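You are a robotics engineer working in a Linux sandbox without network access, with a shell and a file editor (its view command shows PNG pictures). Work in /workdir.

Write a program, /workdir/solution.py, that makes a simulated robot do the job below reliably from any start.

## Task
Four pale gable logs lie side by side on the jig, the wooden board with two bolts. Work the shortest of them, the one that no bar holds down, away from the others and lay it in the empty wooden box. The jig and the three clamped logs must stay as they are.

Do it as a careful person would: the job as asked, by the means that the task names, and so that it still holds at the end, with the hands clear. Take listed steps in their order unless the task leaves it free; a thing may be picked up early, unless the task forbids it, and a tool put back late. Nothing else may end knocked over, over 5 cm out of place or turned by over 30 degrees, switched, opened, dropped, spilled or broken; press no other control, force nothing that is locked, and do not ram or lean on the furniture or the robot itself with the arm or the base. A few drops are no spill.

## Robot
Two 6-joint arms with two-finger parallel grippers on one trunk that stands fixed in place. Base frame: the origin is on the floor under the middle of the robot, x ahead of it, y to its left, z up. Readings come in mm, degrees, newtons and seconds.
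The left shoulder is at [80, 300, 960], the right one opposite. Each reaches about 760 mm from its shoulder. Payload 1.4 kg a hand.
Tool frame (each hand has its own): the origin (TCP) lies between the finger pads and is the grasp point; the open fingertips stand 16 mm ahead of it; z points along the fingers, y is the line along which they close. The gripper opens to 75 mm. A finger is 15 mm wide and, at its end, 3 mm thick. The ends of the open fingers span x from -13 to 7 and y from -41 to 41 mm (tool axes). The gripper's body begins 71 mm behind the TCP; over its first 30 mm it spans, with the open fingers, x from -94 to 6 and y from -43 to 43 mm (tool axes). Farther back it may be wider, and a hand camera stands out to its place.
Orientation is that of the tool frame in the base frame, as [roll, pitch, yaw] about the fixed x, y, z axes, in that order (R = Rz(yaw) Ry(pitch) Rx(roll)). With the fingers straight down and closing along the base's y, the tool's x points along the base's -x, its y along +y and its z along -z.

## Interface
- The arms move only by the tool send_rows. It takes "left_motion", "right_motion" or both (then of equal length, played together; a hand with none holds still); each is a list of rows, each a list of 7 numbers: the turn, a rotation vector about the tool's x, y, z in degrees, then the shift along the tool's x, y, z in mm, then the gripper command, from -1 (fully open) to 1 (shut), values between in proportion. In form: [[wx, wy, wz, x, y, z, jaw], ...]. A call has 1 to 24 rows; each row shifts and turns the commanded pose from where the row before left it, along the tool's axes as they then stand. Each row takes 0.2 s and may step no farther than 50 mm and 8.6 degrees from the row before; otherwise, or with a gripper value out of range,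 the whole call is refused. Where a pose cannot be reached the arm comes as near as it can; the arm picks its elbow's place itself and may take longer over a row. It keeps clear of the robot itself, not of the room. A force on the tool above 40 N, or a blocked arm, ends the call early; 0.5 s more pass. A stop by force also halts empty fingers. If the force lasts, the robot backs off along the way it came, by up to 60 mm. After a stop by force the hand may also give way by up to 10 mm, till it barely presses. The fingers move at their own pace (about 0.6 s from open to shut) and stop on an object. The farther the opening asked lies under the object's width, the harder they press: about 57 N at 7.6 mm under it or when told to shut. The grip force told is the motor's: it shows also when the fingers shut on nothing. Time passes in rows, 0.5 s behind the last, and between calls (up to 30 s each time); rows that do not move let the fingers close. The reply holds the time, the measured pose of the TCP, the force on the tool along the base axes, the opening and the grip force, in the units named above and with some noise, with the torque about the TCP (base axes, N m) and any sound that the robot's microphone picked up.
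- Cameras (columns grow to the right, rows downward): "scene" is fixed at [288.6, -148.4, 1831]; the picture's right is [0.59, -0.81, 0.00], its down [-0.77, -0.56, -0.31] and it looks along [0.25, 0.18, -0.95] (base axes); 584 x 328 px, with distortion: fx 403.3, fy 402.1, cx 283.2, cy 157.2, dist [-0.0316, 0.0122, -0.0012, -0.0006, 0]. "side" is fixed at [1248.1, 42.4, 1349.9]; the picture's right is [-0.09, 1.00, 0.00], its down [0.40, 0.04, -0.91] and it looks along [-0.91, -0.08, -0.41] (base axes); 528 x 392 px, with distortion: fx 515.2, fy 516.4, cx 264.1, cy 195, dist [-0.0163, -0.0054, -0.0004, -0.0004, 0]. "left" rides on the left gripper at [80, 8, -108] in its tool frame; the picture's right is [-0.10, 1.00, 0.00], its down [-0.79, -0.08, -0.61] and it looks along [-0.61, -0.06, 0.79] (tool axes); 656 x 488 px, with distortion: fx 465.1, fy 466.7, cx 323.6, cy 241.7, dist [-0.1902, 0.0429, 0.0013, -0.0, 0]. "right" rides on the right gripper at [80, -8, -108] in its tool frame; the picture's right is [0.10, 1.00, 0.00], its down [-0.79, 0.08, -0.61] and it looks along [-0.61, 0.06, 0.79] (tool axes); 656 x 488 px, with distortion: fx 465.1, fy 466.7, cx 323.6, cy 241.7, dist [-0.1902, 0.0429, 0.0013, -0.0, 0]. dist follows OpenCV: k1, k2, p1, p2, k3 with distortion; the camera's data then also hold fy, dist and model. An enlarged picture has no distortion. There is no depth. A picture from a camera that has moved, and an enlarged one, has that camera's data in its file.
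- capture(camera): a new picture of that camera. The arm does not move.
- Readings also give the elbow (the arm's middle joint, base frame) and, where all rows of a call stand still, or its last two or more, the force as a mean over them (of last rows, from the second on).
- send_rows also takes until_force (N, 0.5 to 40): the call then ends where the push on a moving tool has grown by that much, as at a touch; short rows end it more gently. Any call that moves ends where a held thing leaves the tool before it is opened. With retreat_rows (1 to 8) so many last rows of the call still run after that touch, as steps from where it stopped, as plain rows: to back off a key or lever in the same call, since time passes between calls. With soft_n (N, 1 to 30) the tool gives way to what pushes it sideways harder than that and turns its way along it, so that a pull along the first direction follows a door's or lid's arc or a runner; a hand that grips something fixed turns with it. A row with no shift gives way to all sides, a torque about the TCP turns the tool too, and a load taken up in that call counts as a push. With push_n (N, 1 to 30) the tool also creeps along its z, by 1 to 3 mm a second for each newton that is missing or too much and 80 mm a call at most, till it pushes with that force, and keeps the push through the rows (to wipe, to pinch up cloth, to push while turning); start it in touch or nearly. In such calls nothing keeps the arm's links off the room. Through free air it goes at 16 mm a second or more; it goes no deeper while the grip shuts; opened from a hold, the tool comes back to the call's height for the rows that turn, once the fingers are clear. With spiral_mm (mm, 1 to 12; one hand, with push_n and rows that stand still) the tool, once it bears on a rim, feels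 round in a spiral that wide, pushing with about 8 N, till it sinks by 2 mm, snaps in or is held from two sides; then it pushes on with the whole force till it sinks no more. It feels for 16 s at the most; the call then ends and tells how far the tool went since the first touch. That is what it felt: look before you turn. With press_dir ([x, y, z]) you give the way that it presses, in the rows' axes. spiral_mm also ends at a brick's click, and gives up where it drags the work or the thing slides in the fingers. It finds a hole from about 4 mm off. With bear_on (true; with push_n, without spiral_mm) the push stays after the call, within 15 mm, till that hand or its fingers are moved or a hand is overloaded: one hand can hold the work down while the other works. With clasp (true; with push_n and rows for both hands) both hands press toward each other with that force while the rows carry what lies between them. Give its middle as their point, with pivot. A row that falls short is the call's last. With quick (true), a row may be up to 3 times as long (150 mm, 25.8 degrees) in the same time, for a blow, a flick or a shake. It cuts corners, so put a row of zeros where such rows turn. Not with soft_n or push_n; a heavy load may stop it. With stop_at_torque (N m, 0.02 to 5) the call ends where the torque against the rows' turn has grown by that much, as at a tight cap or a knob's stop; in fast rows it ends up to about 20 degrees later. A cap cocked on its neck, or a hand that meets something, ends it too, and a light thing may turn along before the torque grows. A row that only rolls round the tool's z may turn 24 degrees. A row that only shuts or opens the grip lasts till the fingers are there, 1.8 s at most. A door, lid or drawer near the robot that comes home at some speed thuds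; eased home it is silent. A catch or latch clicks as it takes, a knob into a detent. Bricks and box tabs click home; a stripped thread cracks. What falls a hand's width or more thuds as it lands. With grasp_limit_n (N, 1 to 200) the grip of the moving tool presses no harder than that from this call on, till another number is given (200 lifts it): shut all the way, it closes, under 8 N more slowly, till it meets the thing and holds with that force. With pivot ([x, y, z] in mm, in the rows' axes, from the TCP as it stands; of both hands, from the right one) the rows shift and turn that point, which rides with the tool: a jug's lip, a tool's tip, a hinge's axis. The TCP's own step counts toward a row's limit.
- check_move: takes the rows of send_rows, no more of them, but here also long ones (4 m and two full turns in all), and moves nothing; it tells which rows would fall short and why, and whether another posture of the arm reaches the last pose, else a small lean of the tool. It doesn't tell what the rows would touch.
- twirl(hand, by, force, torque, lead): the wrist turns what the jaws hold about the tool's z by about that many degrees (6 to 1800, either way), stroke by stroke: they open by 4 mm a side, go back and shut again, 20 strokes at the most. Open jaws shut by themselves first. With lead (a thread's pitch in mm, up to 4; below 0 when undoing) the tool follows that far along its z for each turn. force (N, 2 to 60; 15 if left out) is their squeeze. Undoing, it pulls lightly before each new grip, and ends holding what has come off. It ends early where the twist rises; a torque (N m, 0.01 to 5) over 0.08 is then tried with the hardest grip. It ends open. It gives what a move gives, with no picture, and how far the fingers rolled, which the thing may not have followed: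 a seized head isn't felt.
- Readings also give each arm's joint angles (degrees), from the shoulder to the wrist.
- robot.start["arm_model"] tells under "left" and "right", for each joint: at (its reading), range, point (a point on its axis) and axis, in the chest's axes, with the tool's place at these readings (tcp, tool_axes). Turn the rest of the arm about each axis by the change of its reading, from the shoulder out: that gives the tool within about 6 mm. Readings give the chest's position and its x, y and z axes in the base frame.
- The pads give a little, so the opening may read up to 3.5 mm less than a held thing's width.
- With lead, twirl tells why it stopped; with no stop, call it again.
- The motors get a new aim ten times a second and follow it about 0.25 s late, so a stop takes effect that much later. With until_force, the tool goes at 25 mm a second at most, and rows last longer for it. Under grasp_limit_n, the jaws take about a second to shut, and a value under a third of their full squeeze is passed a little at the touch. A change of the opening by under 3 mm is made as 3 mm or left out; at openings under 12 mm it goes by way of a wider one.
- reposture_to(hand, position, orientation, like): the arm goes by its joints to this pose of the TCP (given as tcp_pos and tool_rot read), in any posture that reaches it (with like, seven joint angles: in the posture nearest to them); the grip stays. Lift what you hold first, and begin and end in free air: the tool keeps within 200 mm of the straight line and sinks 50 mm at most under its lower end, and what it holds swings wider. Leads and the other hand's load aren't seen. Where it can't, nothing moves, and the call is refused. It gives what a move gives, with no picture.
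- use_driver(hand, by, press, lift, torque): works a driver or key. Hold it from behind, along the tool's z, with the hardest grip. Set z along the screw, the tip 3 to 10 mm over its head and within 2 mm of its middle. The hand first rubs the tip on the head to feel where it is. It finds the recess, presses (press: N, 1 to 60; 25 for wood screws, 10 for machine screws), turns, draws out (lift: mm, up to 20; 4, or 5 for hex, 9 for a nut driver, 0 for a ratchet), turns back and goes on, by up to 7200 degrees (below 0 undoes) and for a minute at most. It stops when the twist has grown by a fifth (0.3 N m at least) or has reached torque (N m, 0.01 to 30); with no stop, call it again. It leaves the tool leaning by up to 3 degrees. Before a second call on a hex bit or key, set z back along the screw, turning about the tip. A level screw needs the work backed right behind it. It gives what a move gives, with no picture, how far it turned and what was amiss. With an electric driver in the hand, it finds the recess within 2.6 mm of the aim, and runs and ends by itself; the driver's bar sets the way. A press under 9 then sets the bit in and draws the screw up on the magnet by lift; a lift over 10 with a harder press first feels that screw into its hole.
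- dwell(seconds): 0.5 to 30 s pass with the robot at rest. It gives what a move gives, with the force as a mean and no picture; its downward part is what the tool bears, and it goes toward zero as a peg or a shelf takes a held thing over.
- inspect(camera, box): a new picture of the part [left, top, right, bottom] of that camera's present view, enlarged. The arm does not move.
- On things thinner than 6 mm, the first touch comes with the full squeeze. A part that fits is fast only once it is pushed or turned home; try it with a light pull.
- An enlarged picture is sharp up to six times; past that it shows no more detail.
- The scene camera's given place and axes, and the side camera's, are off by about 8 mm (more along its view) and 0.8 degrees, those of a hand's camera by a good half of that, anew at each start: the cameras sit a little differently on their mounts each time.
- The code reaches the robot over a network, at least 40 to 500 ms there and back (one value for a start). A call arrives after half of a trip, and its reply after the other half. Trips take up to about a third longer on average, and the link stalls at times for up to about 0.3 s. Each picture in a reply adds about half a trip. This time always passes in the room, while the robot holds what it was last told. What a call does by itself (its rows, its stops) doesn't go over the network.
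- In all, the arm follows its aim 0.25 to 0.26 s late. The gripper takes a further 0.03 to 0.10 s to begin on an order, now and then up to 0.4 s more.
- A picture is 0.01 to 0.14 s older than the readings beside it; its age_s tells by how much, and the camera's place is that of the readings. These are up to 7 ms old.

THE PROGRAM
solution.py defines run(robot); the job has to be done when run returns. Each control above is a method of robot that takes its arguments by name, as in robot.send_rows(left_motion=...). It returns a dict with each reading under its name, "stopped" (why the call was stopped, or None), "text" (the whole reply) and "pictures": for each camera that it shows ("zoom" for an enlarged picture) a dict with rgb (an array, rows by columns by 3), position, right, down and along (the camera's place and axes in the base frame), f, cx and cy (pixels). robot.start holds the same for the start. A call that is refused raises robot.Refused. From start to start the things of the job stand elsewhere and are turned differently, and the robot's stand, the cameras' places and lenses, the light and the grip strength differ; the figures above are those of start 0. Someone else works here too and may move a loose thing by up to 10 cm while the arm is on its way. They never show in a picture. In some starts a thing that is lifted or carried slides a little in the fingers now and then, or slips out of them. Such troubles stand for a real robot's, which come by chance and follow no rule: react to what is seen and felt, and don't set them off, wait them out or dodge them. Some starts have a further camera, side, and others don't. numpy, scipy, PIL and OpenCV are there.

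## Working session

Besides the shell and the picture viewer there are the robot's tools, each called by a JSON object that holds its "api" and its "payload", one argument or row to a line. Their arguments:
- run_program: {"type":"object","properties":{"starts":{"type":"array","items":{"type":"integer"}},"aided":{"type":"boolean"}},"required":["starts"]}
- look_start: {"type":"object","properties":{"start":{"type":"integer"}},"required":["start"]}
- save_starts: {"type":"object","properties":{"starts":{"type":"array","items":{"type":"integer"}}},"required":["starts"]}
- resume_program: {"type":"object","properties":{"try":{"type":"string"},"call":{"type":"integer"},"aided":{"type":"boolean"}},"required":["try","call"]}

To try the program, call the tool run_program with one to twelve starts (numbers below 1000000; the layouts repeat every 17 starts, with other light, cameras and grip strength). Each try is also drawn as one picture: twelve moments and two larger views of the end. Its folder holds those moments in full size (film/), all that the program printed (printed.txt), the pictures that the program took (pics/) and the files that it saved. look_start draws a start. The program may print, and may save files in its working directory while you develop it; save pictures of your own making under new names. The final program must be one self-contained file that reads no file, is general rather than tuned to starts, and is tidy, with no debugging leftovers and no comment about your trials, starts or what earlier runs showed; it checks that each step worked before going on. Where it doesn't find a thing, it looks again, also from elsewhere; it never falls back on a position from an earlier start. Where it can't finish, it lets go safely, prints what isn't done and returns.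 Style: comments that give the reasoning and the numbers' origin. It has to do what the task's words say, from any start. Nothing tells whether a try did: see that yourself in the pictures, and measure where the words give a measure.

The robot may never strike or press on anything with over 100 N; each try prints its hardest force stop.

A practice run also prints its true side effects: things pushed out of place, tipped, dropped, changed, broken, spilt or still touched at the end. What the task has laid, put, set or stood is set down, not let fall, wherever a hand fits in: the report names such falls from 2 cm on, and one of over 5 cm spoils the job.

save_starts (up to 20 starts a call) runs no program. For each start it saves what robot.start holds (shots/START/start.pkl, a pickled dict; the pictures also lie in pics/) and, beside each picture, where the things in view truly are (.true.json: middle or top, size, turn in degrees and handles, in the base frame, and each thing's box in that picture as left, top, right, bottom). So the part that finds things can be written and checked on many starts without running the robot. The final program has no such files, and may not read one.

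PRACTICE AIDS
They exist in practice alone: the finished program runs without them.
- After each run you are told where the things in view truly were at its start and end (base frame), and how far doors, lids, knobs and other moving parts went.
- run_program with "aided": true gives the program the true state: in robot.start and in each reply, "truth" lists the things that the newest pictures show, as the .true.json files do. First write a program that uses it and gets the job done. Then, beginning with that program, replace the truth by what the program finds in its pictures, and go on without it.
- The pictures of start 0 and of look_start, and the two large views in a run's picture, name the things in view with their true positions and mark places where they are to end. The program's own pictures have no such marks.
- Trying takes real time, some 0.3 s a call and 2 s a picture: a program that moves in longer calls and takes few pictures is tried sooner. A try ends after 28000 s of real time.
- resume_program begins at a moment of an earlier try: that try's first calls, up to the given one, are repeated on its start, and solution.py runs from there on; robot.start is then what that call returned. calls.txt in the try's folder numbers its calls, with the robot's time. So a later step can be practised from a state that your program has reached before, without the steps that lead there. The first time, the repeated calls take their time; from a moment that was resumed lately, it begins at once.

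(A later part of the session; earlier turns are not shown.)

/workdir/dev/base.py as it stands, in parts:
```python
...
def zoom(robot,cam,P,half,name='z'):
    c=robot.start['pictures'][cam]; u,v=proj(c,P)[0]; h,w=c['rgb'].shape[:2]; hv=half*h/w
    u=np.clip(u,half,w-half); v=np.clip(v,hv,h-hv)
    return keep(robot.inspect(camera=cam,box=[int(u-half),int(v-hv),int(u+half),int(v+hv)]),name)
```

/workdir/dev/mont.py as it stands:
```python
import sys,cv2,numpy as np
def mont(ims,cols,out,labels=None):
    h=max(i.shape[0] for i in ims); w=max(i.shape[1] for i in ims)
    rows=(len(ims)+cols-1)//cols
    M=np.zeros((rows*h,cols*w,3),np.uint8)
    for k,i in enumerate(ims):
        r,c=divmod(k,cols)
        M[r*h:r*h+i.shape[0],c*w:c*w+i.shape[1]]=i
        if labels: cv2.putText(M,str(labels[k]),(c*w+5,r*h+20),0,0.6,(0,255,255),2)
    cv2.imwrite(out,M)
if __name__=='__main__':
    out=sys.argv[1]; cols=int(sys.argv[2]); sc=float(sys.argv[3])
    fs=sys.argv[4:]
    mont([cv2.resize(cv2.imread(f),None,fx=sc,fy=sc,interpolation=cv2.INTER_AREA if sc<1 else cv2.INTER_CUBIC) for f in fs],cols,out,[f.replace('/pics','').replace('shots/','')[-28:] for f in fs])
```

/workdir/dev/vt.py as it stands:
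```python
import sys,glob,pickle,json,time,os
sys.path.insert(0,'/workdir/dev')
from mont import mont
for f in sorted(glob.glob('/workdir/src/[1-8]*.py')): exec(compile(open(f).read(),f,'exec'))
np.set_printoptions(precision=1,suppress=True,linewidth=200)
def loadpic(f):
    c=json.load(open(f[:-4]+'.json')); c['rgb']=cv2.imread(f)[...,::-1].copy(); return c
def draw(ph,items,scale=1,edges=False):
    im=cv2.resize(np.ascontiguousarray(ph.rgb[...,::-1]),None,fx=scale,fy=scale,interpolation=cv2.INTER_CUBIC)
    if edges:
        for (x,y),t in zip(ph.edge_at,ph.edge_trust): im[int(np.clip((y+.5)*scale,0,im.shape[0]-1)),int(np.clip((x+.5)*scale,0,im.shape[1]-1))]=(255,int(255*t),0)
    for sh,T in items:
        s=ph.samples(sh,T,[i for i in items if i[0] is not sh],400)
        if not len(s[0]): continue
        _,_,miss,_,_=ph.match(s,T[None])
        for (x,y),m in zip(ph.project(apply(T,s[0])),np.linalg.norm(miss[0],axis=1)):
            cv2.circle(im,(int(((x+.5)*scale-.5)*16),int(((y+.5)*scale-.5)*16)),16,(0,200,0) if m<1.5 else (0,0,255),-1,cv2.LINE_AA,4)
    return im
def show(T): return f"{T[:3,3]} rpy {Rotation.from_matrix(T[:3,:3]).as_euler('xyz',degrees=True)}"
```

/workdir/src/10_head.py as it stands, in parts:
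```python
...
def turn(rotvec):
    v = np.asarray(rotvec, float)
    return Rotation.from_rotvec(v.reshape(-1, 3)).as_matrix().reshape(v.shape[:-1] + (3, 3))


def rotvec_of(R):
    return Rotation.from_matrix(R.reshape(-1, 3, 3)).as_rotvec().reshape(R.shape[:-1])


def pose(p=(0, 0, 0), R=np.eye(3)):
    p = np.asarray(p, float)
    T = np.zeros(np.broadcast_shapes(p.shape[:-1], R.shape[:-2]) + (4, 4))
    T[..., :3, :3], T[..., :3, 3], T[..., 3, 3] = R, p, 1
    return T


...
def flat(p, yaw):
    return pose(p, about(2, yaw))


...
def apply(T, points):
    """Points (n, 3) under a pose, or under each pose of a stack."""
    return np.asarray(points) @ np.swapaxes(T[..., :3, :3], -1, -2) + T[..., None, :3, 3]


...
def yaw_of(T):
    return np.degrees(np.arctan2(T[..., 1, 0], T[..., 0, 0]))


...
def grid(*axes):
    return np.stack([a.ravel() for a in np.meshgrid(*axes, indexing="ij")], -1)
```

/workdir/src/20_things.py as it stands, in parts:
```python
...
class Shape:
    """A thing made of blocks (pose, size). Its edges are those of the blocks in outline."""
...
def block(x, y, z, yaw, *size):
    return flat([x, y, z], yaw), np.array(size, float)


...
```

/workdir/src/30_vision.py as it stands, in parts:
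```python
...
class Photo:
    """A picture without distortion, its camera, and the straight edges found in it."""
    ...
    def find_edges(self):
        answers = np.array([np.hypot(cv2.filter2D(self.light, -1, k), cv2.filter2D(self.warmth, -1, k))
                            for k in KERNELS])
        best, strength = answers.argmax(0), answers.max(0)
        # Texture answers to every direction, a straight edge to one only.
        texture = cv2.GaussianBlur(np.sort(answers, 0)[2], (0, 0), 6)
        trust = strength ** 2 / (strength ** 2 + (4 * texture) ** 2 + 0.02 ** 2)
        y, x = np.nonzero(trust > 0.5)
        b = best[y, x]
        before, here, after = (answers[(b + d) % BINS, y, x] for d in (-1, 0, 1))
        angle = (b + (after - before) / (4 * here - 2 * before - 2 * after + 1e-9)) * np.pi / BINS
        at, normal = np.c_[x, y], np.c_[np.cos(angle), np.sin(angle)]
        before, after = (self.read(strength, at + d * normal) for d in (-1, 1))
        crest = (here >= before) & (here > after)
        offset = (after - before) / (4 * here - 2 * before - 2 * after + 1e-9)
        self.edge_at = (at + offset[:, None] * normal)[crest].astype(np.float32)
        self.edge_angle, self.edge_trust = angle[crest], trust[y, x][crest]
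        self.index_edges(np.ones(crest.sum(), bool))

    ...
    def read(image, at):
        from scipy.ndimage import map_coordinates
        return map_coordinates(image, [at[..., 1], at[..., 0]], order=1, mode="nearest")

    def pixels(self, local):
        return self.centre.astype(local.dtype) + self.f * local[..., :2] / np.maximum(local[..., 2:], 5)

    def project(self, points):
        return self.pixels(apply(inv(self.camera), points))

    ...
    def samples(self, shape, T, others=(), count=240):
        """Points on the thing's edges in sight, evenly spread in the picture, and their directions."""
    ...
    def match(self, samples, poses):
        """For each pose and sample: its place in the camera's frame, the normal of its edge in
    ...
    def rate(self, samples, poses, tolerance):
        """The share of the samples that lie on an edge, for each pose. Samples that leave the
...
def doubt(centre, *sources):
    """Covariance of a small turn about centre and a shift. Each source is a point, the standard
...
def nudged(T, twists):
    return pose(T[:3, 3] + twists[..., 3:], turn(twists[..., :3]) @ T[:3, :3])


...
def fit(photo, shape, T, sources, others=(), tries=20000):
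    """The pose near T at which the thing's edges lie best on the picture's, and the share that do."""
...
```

View /workdir/dev/m1.png

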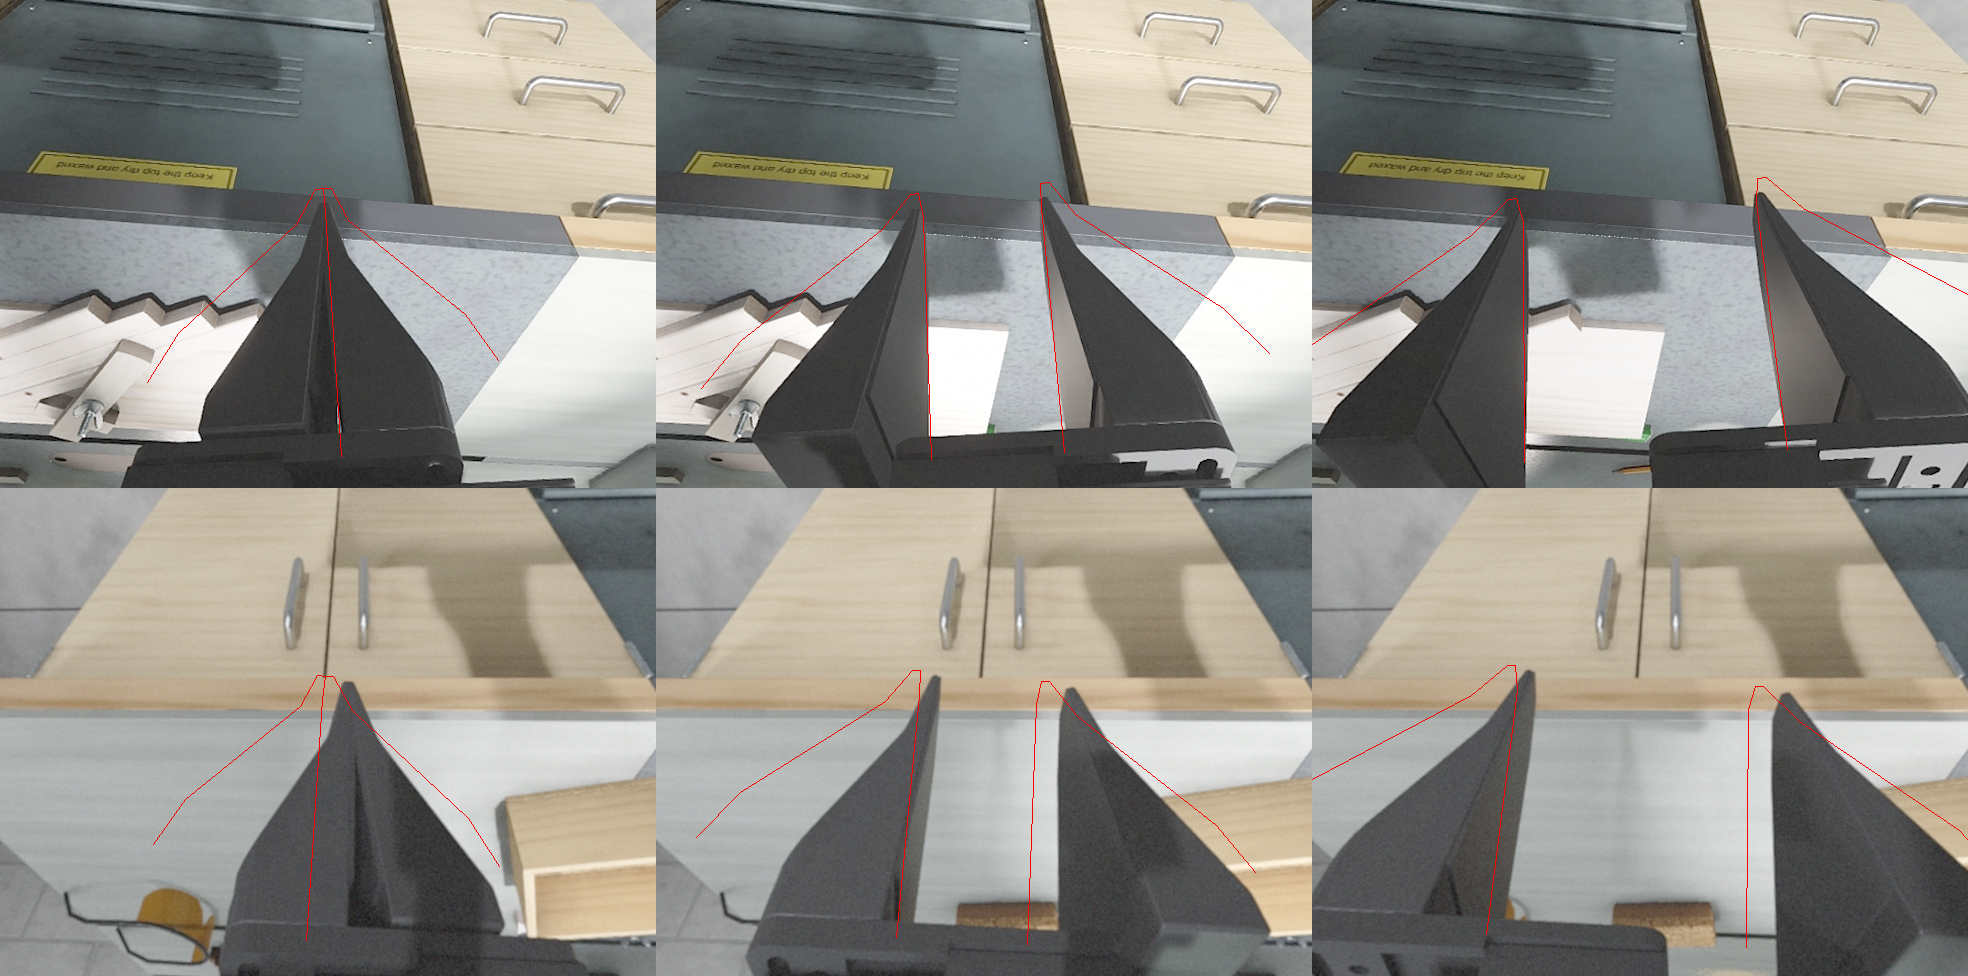

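```bash
cd /workdir; cat > dev/t6.py <<'E'
exec(open('dev/vt.py').read())
from scipy.optimize import least_squares
def toolcam(rep,side):
    T=pose(rep[side+'_tcp_pos'],Rotation.from_euler('xyz',rep[side+'_tool_rot'],degrees=True).as_matrix())
    c=rep['pictures'][side]; return inv(T)@pose(c['position'],Rotation.from_matrix(np.array([c[k] for k in('right','down','along')]).T).as_matrix())
class Line:
    def __init__(s,e): s.edges=e
    def hides(s,T,eye,p): return np.zeros(len(p),bool)
def fingers(P,w):
    E=[]
    for sg in(-1,1):
        Q=P.copy(); Q[:,1]=sg*(Q[:,1]+w/2)
        E+=list(zip(Q[:-1],Q[1:]))[(0 if w>30 else 2):]
    return Line(np.array(E))
P0=np.array([[-42,0,-32],[-4,0,14],[3,0,15.5],[3,1.7,15.5],[3,6,-7],[4,21,-45]],float)
groups=[]
print(np.std([toolcam(pickle.load(open(f'shots/{s}/start.pkl','rb')),'left')[:3,3] for s in range(17)],0))
for s in range(17):
    d=pickle.load(open(f'shots/{s}/start.pkl','rb'))
    for side in('left','right'):
        fs=[(f'shots/{s}/pics/000_{side}.png',75)]
        if os.path.isdir(f'runs/005_start{s}'): fs+=list(zip(sorted(glob.glob(f'runs/005_start{s}/pics/*{side}.png'))[1:4],[0,38,75]))
        g=[]
        for f,w in fs:
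            ph=Photo(loadpic(f)); ph.camera=toolcam(d,side); ph.nearest=ph.nearest.astype(np.uint16); del ph.light,ph.warmth; g.append((ph,w))
        groups.append((s,side,g))
P=P0.copy(); tw=np.zeros((len(groups),6))
src=[(np.array([80,0,-108.]),0.45,5.0)]
for it in range(5):
    obs=[]
    for gi,(s,side,g) in enumerate(groups):
        if it in(0,2):
            r=[fit(ph,fingers(P,w),np.eye(4),src,tries=4000) for ph,w in g if w>70]
            T=max(r,key=lambda a:a[1])[0]; tw[gi]=np.r_[rotvec_of(T[:3,:3]),T[:3,3]]
        T=nudged(np.eye(4),tw[gi])
        for ph,w in g:
            F=fingers(P,w); k0=0 if w>30 else 2; n=len(F.edges)//2
            for ei,(a,b) in enumerate(F.edges):
                L=np.linalg.norm(b-a); t=(np.arange(max(2,int(L/3)))+.5)/max(2,int(L/3))
                smp=(a+t[:,None]*(b-a),np.tile((b-a)/L,(len(t),1)))
                loc,ang,miss,tr,sh=ph.match(smp,T[None]); here=ph.pixels(loc[0])
                for j in np.nonzero(sh[0]&(np.linalg.norm(miss[0],axis=1)<[10,6,4,3,3][it]))[0]:
                    obs.append([gi,k0+ei%n,-1 if ei<n else 1,w,t[j],*(here[j]+miss[0,j]),np.cos(ang[0,j]),np.sin(ang[0,j]),ph.f,*ph.centre])
    O=np.array(obs); gi=O[:,0].astype(int); k=O[:,1].astype(int)
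    Ci=np.array([inv(g[0][0].camera) for _,_,g in groups]); W=np.linalg.cholesky(np.linalg.inv(doubt(np.zeros(3),*src)))
    def res(x):
        P=x[:18].reshape(6,3); tw=x[18:].reshape(-1,6)*[.01,.01,.01,1,1,1]
        Q=P[k]*(1-O[:,4:5])+P[k+1]*O[:,4:5]; Q[:,1]=O[:,2]*(Q[:,1]+O[:,3]/2)
        M=(Ci@nudged(np.eye(4),tw))[gi]; l=np.einsum('nij,nj->ni',M[:,:3,:3],Q)+M[:,:3,3]
        uv=O[:,10:12]+O[:,9:10]*l[:,:2]/l[:,2:]
        e=((uv-O[:,5:7])*O[:,7:9]).sum(1)/1.5
        return np.r_[e/(1+e*e)**.25,(tw@W).ravel(),((P-P0)/[4,4,4]).ravel(),P[2,1]*3,P[1,1]*3]
    r=least_squares(res,np.r_[P.ravel(),(tw/[.01,.01,.01,1,1,1]).ravel()],max_nfev=8)
    P=r.x[:18].reshape(6,3); tw=r.x[18:].reshape(-1,6)*[.01,.01,.01,1,1,1]
    print(it,len(O),np.std(r.fun[:len(O)]),P.round(1).tolist())
print('mean',tw[:,3:].mean(0),'sd',tw[:,3:].std(0),np.degrees(tw[:,:3]).std(0)*10)
ims=[]
for gi,(s,side,g) in enumerate(groups):
    T=nudged(np.eye(4),tw[gi])
    if len(g)>1:
        out=[]
        for ph,w in g:
            F,sc=fit(ph,fingers(P,w),np.eye(4),src,tries=4000); out.append(f'{(F-T)[:3,3]} {sc:.2f}')
        print(s,side,tw[gi,3:],*out)
    if s in(10,): ims+=[draw(ph,[(fingers(P,w),T)]) for ph,w in g[1:]]
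mont(ims,3,'dev/m1.png')
E
python3 dev/t6.py
```

```text
[0.6 0.6 0.2]
0 5470 0.5036898338790189 [[-40.8, 1.3, -26.0], [-7.4, -0.4, 12.2], [5.2, 0.1, 14.8], [6.7, 1.9, 12.3], [7.5, 6.2, -14.0], [7.8, 19.0, -46.1]]
1 5180 0.3687991652250336 [[-44.2, 1.4, -30.2], [-7.4, -0.3, 12.6], [5.1, 0.1, 15.3], [7.1, 1.8, 12.1], [7.7, 6.3, -14.7], [8.0, 19.0, -46.0]]
2 5486 0.3631568047071983 [[-44.8, 1.5, -30.7], [-7.5, -0.3, 12.5], [5.0, 0.1, 15.4], [7.2, 1.8, 12.2], [7.7, 6.4, -14.8], [8.0, 19.4, -46.8]]
3 5546 0.35699116663926445 [[-44.3, 1.5, -30.1], [-7.6, -0.4, 12.3], [5.0, 0.0, 15.2], [7.2, 1.8, 12.2], [7.7, 6.4, -14.8], [7.9, 19.1, -46.0]]
4 5423 0.3574379713394994 [[-44.1, 1.5, -30.0], [-7.7, -0.4, 12.2], [4.9, 0.0, 15.3], [7.2, 1.8, 12.2], [7.7, 6.4, -14.8], [8.0, 19.0, -45.7]]
mean [ 0.4  0.4 -0.6] sd [5.2 3.  4.5] [3.3 2.6 2. ]
1 left [-6.1 -3.8  2.8] [-0.1 -0.1  0.4] 0.62 [ 2.7  0.6 -3.9] 0.72 [ 1.2  0.2 -1.1] 0.80 [ 0.   0.  -0.1] 0.83
1 right [ 5.7  5.8 -0.5] [-0.2  0.1  0.1] 0.93 [-1.1  0.   1.3] 0.92 [ 0.4 -0.  -0.4] 0.94 [-0.1  0.1 -0. ] 0.92
4 left [ 4.2  4.6 -0.1] [-0.1 -0.   0.2] 0.76 [-2.4 -0.1  3.2] 0.84 [ 0.5 -0.   0. ] 0.83 [-0.   0.   0.1] 0.87
4 right [-5.6  1.5 -1.4] [-0.2  0.   0.2] 0.94 [ 0.8 -0.1 -1.7] 0.95 [ 0.6 -0.  -0.3] 0.93 [-0.2  0.   0.1] 0.95
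5 left [ 4.  -1.7  4.1] [-0.1 -0.1  0.8] 0.63 [-0.   0.3 -0.3] 0.81 [ 0.5  0.  -0.1] 0.82 [ 0.  -0.1 -0.1] 0.88
5 right [-8.2  1.6  4.5] [-0.1 -0.   0.3] 0.92 [ 3.1 -0.4 -4.7] 0.94 [ 0.8 -0.1 -0.3] 0.94 [-0.   0.   0.2] 0.96
10 left [-4.9  3.6  3.8] [-0.2 -0.   0.4] 0.73 [ 1.5  0.1 -2.7] 0.86 [ 0.7  0.  -0.5] 0.85 [ 0.  -0.1 -0.2] 0.92
10 right [-0.3 -2.4 -9.5] [-0.2  0.   0.2] 0.92 [-3.2  0.2  4.2] 0.92 [ 0.5  0.  -0.2] 0.92 [-0.1  0.   0. ] 0.93
13 left [-6.  -1.2  2.6] [ 0.  -0.1  0.4] 0.80 [ 2.2  0.4 -3.3] 0.89 [ 0.8  0.1 -0.5] 0.91 [-0.  -0.1  0.1] 0.91
13 right [ 1.5  6.5 -4.3] [-0.2 -0.   0.4] 0.89 [-2.1  0.3  2.9] 0.92 [ 0.8 -0.1 -0.9] 0.92 [-0.1 -0.  -0.1] 0.92
15 left [ 1.2 -0.4  0.3] [-0.1  0.1  0.3] 0.72 [-0.8 -0.2  1.1] 0.88 [ 0.7  0.1 -0.2] 0.90 [-0.   0.1  0. ] 0.90
15 right [-2.9 -1.4  2.3] [-0.2  0.   0.2] 0.87 [ 1.1 -0.1 -2.5] 0.91 [ 0.5  0.  -0.5] 0.93 [-0.2  0.   0. ] 0.94
```

View /workdir/dev/m1.png

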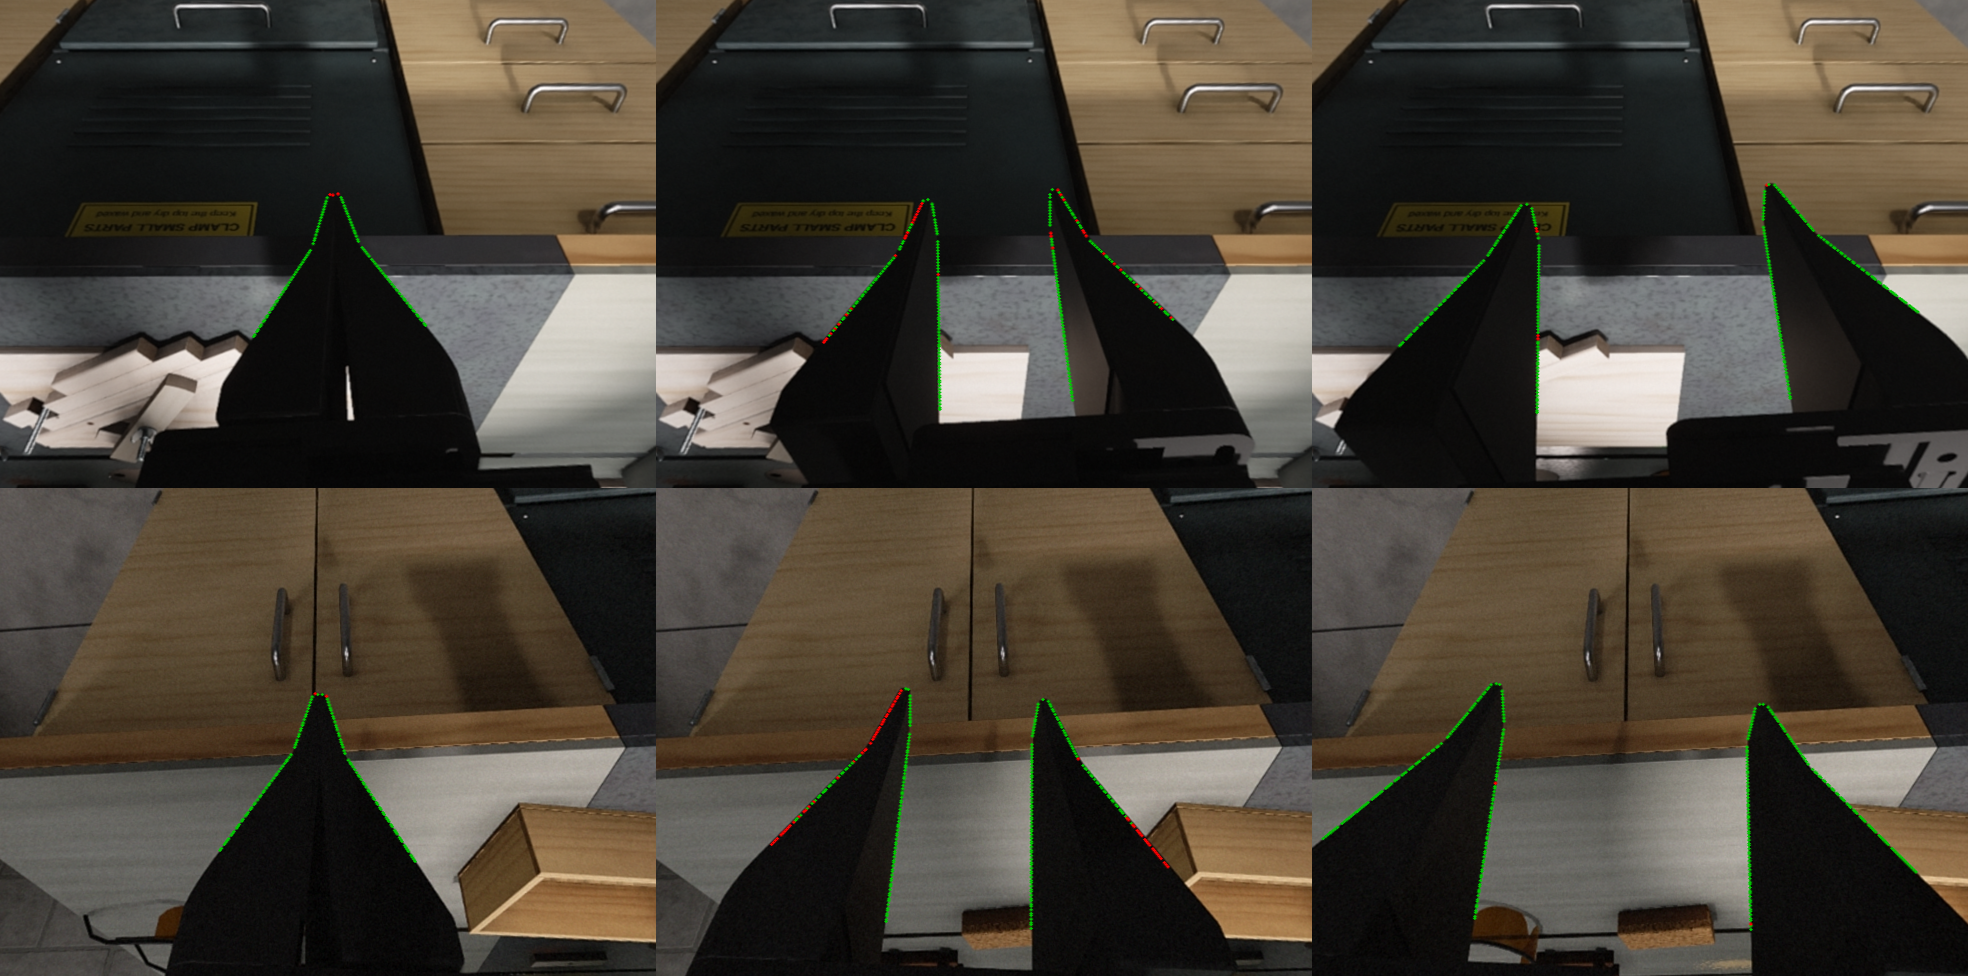

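```bash
cd /workdir; cat > src/35_hand.py <<'E'
# --------------------------------------------------------------------------- the hand's shape
# Outline of one finger as the hand's camera sees it (tool axes, y from the finger's inner face):
# down the far edge of the pad, round the tip and up the outer edge. Measured from pictures.
FINGER_OUTLINE = np.array([[-44.1, 1.5, -30.0], [-7.7, -0.4, 12.2], [4.9, 0.0, 15.3],
                           [7.2, 1.8, 12.2], [7.7, 6.4, -14.8], [8.0, 19.0, -45.7]])
TIP = np.array([4.5, 0.0, 15.5])  # the corner that is lowest when the hand leans outward


def both_fingers(points, width):
    return [(points + [0, width / 2, 0]) * [1, side, 1] for side in (-1, 1)]


class OpenFingers:
    """The open fingers' outline, with the members of a Shape that fit() needs."""

    def __init__(self, width):
        self.edges = np.array([pair for line in both_fingers(FINGER_OUTLINE, width)
                               for pair in zip(line, line[1:])])

    def hides(self, T, eye, points):
        return np.zeros(len(points), bool)


def mask_fingers(photo, tool, width):
    """Marks what the fingers and the gripper's body cover as blind."""
    end = np.r_[FINGER_OUTLINE[1:5], [[-28, 0, -12], [8, 0, -15]]]
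    root = np.r_[end[-3:], [[8, 25, -56], [8, 25, -66], [8, 0, -66], [-70, 0, -56], [-70, 25, -56]]]
    body = grid([10, -70], [-80, 80], [-60, -75])
    cover = np.zeros(photo.blind.shape, np.uint8)
    for part in [*both_fingers(end, width), *both_fingers(root, width), body]:
        cv2.fillConvexPoly(cover, cv2.convexHull(np.int32(photo.project(apply(tool, part)))), 1)
    photo.blind |= cv2.dilate(cover, np.ones((7, 7), np.uint8)) > 0


E
python3 - <<'E'
s=open('/workdir/src/30_vision.py').read()
s=s.replace("""        y, x = np.nonzero(trust > 0.5)""","""        trust = 2 * trust - 1
        y, x = np.nonzero(trust > 0.25)""")
open('/workdir/src/30_vision.py','w').write(s)
E
cat >> dev/vt.py <<'E'
def rtool(rep,side): return pose(rep[side+'_tcp_pos'],Rotation.from_euler('xyz',rep[side+'_tool_rot'],degrees=True).as_matrix())
def calib(s,side):
    d=pickle.load(open(f'/workdir/shots/{s}/start.pkl','rb')); ph=Photo(d['pictures'][side]); M=inv(rtool(d,side))@ph.camera; ph.camera=M
    F,sc=fit(ph,OpenFingers(75),np.eye(4),[(M[:3,3],.45,5.)],tries=4000)
    return M,inv(F)@M
def handphoto(f,cal,w):
    ph=Photo(loadpic(f)); tool=ph.camera@inv(cal[0]); ph.camera=tool@cal[1]; mask_fingers(ph,tool,w); return ph,tool
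def truth(s):
    T={}
    for c in ['scene','side','left','right']:
        for t in json.load(open(f'/workdir/shots/{s}/pics/000_{c}.true.json'))['things']:
            if 'centre' in t: T.setdefault(t['name'],t)
    j=T['small parts jig']['centre']; b=T['kit box']
    return flat([j[0]+1.5,j[1],870],0)@JIG_REST, flat([*b['centre'][:2],870],b['yaw'])
E
cat > dev/t7.py <<'E'
exec(open('dev/vt.py').read())
from scipy.optimize import least_squares
from scipy.sparse import lil_matrix
def par(blocks): return np.array([[*T[:3,3],yaw_of(T),*sz] for T,sz in blocks])
def mk(B): return [block(*b) for b in B]
def bundle(views,B0,sig,extra,occl=None):
    B=B0.copy(); nb=len(B)
    signs=grid([-1,1],[-1,1],[-1,1]); pairs=np.array([(a,b) for a,b in itertools.combinations(signs,2) if np.sum(a!=b)==1],float)
    Ts=[v[1] for v in views]
    for it in range(4):
        S=Shape(occl or (mk(B)+extra),mk(B)); obs=[]
        for vi,(ph,_,src) in enumerate(views):
            if it==0: Ts[vi],sc=fit(ph,S,Ts[vi],src)
            T=Ts[vi]
            for ei,(a,b) in enumerate(S.edges):
                Lp=np.linalg.norm(np.diff(np.clip(ph.project(apply(T,[a,b])),-100,800),axis=0)); n=int(max(1,min(Lp/7,40)))
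                t=(np.arange(n)+.5)/n; at=a+t[:,None]*(b-a)
                loc,ang,miss,tr,sh=ph.match((at,np.tile((b-a)/np.linalg.norm(b-a),(n,1))),T[None]); here=ph.pixels(loc[0])
                ok=sh[0]&~S.hides(T,ph.camera[:3,3],apply(T,at))&(np.linalg.norm(miss[0],axis=1)<[5,4,3,2.5][it])&(loc[0,:,2]>20)&(tr[0]>.5)
                for j in np.nonzero(ok)[0]:
                    u=pairs[ei%12][0]*(1-t[j])+pairs[ei%12][1]*t[j]
                    obs.append([vi,ei//12,*u,*(here[j]+miss[0,j]),np.cos(ang[0,j]),np.sin(ang[0,j]),ph.f,*ph.centre])
        O=np.array(obs); vi=O[:,0].astype(int); bi=O[:,1].astype(int); Ci=np.array([inv(v[0].camera) for v in views]); TT=np.array(Ts)
        def poses(x):
            tw=x[nb*7:].reshape(-1,6); return pose(TT[:,:3,3]+tw[:,3:],turn(tw[:,:3]*.01)@TT[:,:3,:3])
        def res(x):
            B=x[:nb*7].reshape(nb,7); Tb=flat(B[:,:3],B[:,3])
            Q=np.einsum('nij,nj->ni',Tb[bi,:3,:3],O[:,2:5]*B[bi,4:]/2)+B[bi,:3]
            M=(Ci@poses(x))[vi]; l=np.einsum('nij,nj->ni',M[:,:3,:3],Q)+M[:,:3,3]
            e=((O[:,10:12]+O[:,9:10]*l[:,:2]/l[:,2:]-O[:,5:7])*O[:,7:9]).sum(1)
            return np.r_[e/(1+e*e)**.25/3,((B-B0)/sig).ravel(),x[nb*7:]*.02]
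        r=least_squares(res,np.r_[B.ravel(),np.zeros(6*len(views))],max_nfev=5)
        B=r.x[:nb*7].reshape(nb,7); Ts=list(poses(r.x))
    print(len(O),np.std(r.fun[:len(O)])*3); print(B)
    return B,Ts,S
views=[]; bviews=[]
for s in (1,4,5,10,13,15):
    J,Bx=truth(s); cal=calib(s,'left'); d=f'runs/005_start{s}/pics/'
    z=sorted(glob.glob(d+'*zoom.png'))
    for f,V,T in ((z[0],views,J),(z[1],views,J),(z[2],bviews,Bx)):
        ph=Photo(loadpic(f)); V.append((ph,T,[(ph.camera[:3,3],.8,8)]))
    for f in sorted(glob.glob(d+'*left.png'))[-2:]:
        ph,tool=handphoto(f,cal,0); views.append((ph,J,[(tool[:3,3],3,5)]))
    for v in views+bviews:
        v[0].nearest=v[0].nearest.astype(np.uint16); v[0].light=v[0].warmth=None
B0=par(JIG_BLOCKS+[(LOG_HOME,LOG_SIZE)]); sig=np.tile([.7,.7,.5,.4,.5,.4,.4],(len(B0),1)); sig[0]=[2,2,2,.3,1,1,3]; sig[4,4]=3
B,Ts,S=bundle(views,B0,sig,JIG_BOLTS)
for (ph,J,src),T in zip(views,Ts):
    if ph.camera[2,3]<1500: print(((T@LOG_HOME)-(J@LOG_HOME))[:3,3],np.degrees(rotvec_of(T[:3,:3]@J[:3,:3].T)),round(ph.rate(ph.samples(S,T),T[None],2)[0],2))
mont([draw(views[i][0],[(S,Ts[i])]) for i in (12,13,14,15,18,19)],3,'dev/m1.png')
B,Ts,S=bundle(bviews,par([block(0,0,30,0,240,140,60),block(0,0,32.5,0,222,122,55)]),np.array([[.1,.1,.1,.1,.3,.3,.3],[.1,.1,2,.1,2,2,2]]),[],[(inv(T),2*h[0]) for T,h in zip(BOX.into,BOX.half)])
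E
python3 dev/t7.py
```

```text
8450 0.43112070243872
[[   0.7   -0.    -0.9   -0.3  185.2  356.1    0.4]
 [ -65.7  -49.2    7.2  -59.8  177.    19.3   14.1]
 [ -48.8  -39.4    7.1  -59.8  247.9   19.4   14. ]
 [ -32.   -29.4    6.9  -59.7  318.1   19.7   13.9]
 [  -7.7  -32.7   20.3  -32.7  170.7   27.    12.2]
 [  49.5  -69.4    6.9 -120.3   69.9   23.9   14. ]
 [  -3.6 -159.2    6.9  -59.9   35.9   20.9   13.9]
 [ -82.2  -58.8    6.8  -59.8  106.5   18.6   13.9]]
[6.6 5.  6.6] [-0.4 -2.3  3.2] 0.58
[-0.3 -3.7  6.4] [-1.4 -1.6  2.7] 0.67
[ 1.4 -1.9  7. ] [-0.3 -3.3 -1.8] 0.65
[ 4.5 -3.4  7. ] [-0.5 -3.7 -1.8] 0.74
[ 7.1  1.4 10.8] [-0.3 -4.4  1.2] 0.64
[ 4.1 -6.4 10.6] [-1.4 -4.2  0.9] 0.72
[ 6.6  8.  -0.3] [ 0.4 -0.1  4.7] 0.56
[-2.3 -1.9  3. ] [-0.8  0.9  4.3] 0.66
[ 2.6 -0.   1.8] [ 1.1 -1.9 -0.6] 0.65
[ 3.8 -3.7  3. ] [ 0.6 -2.4 -0.2] 0.75
[ 2.7 -2.7  0.7] [ 1.9 -2.4 -1.1] 0.62
[ 4.6 -4.2  2.4] [ 1.4 -2.8 -0.1] 0.74
1299 0.25191589425821265
[[ -0.   -0.   30.    0.  239.9 140.   60. ]
 [  0.    0.   32.4  -0.  225.5 126.   55. ]]
```

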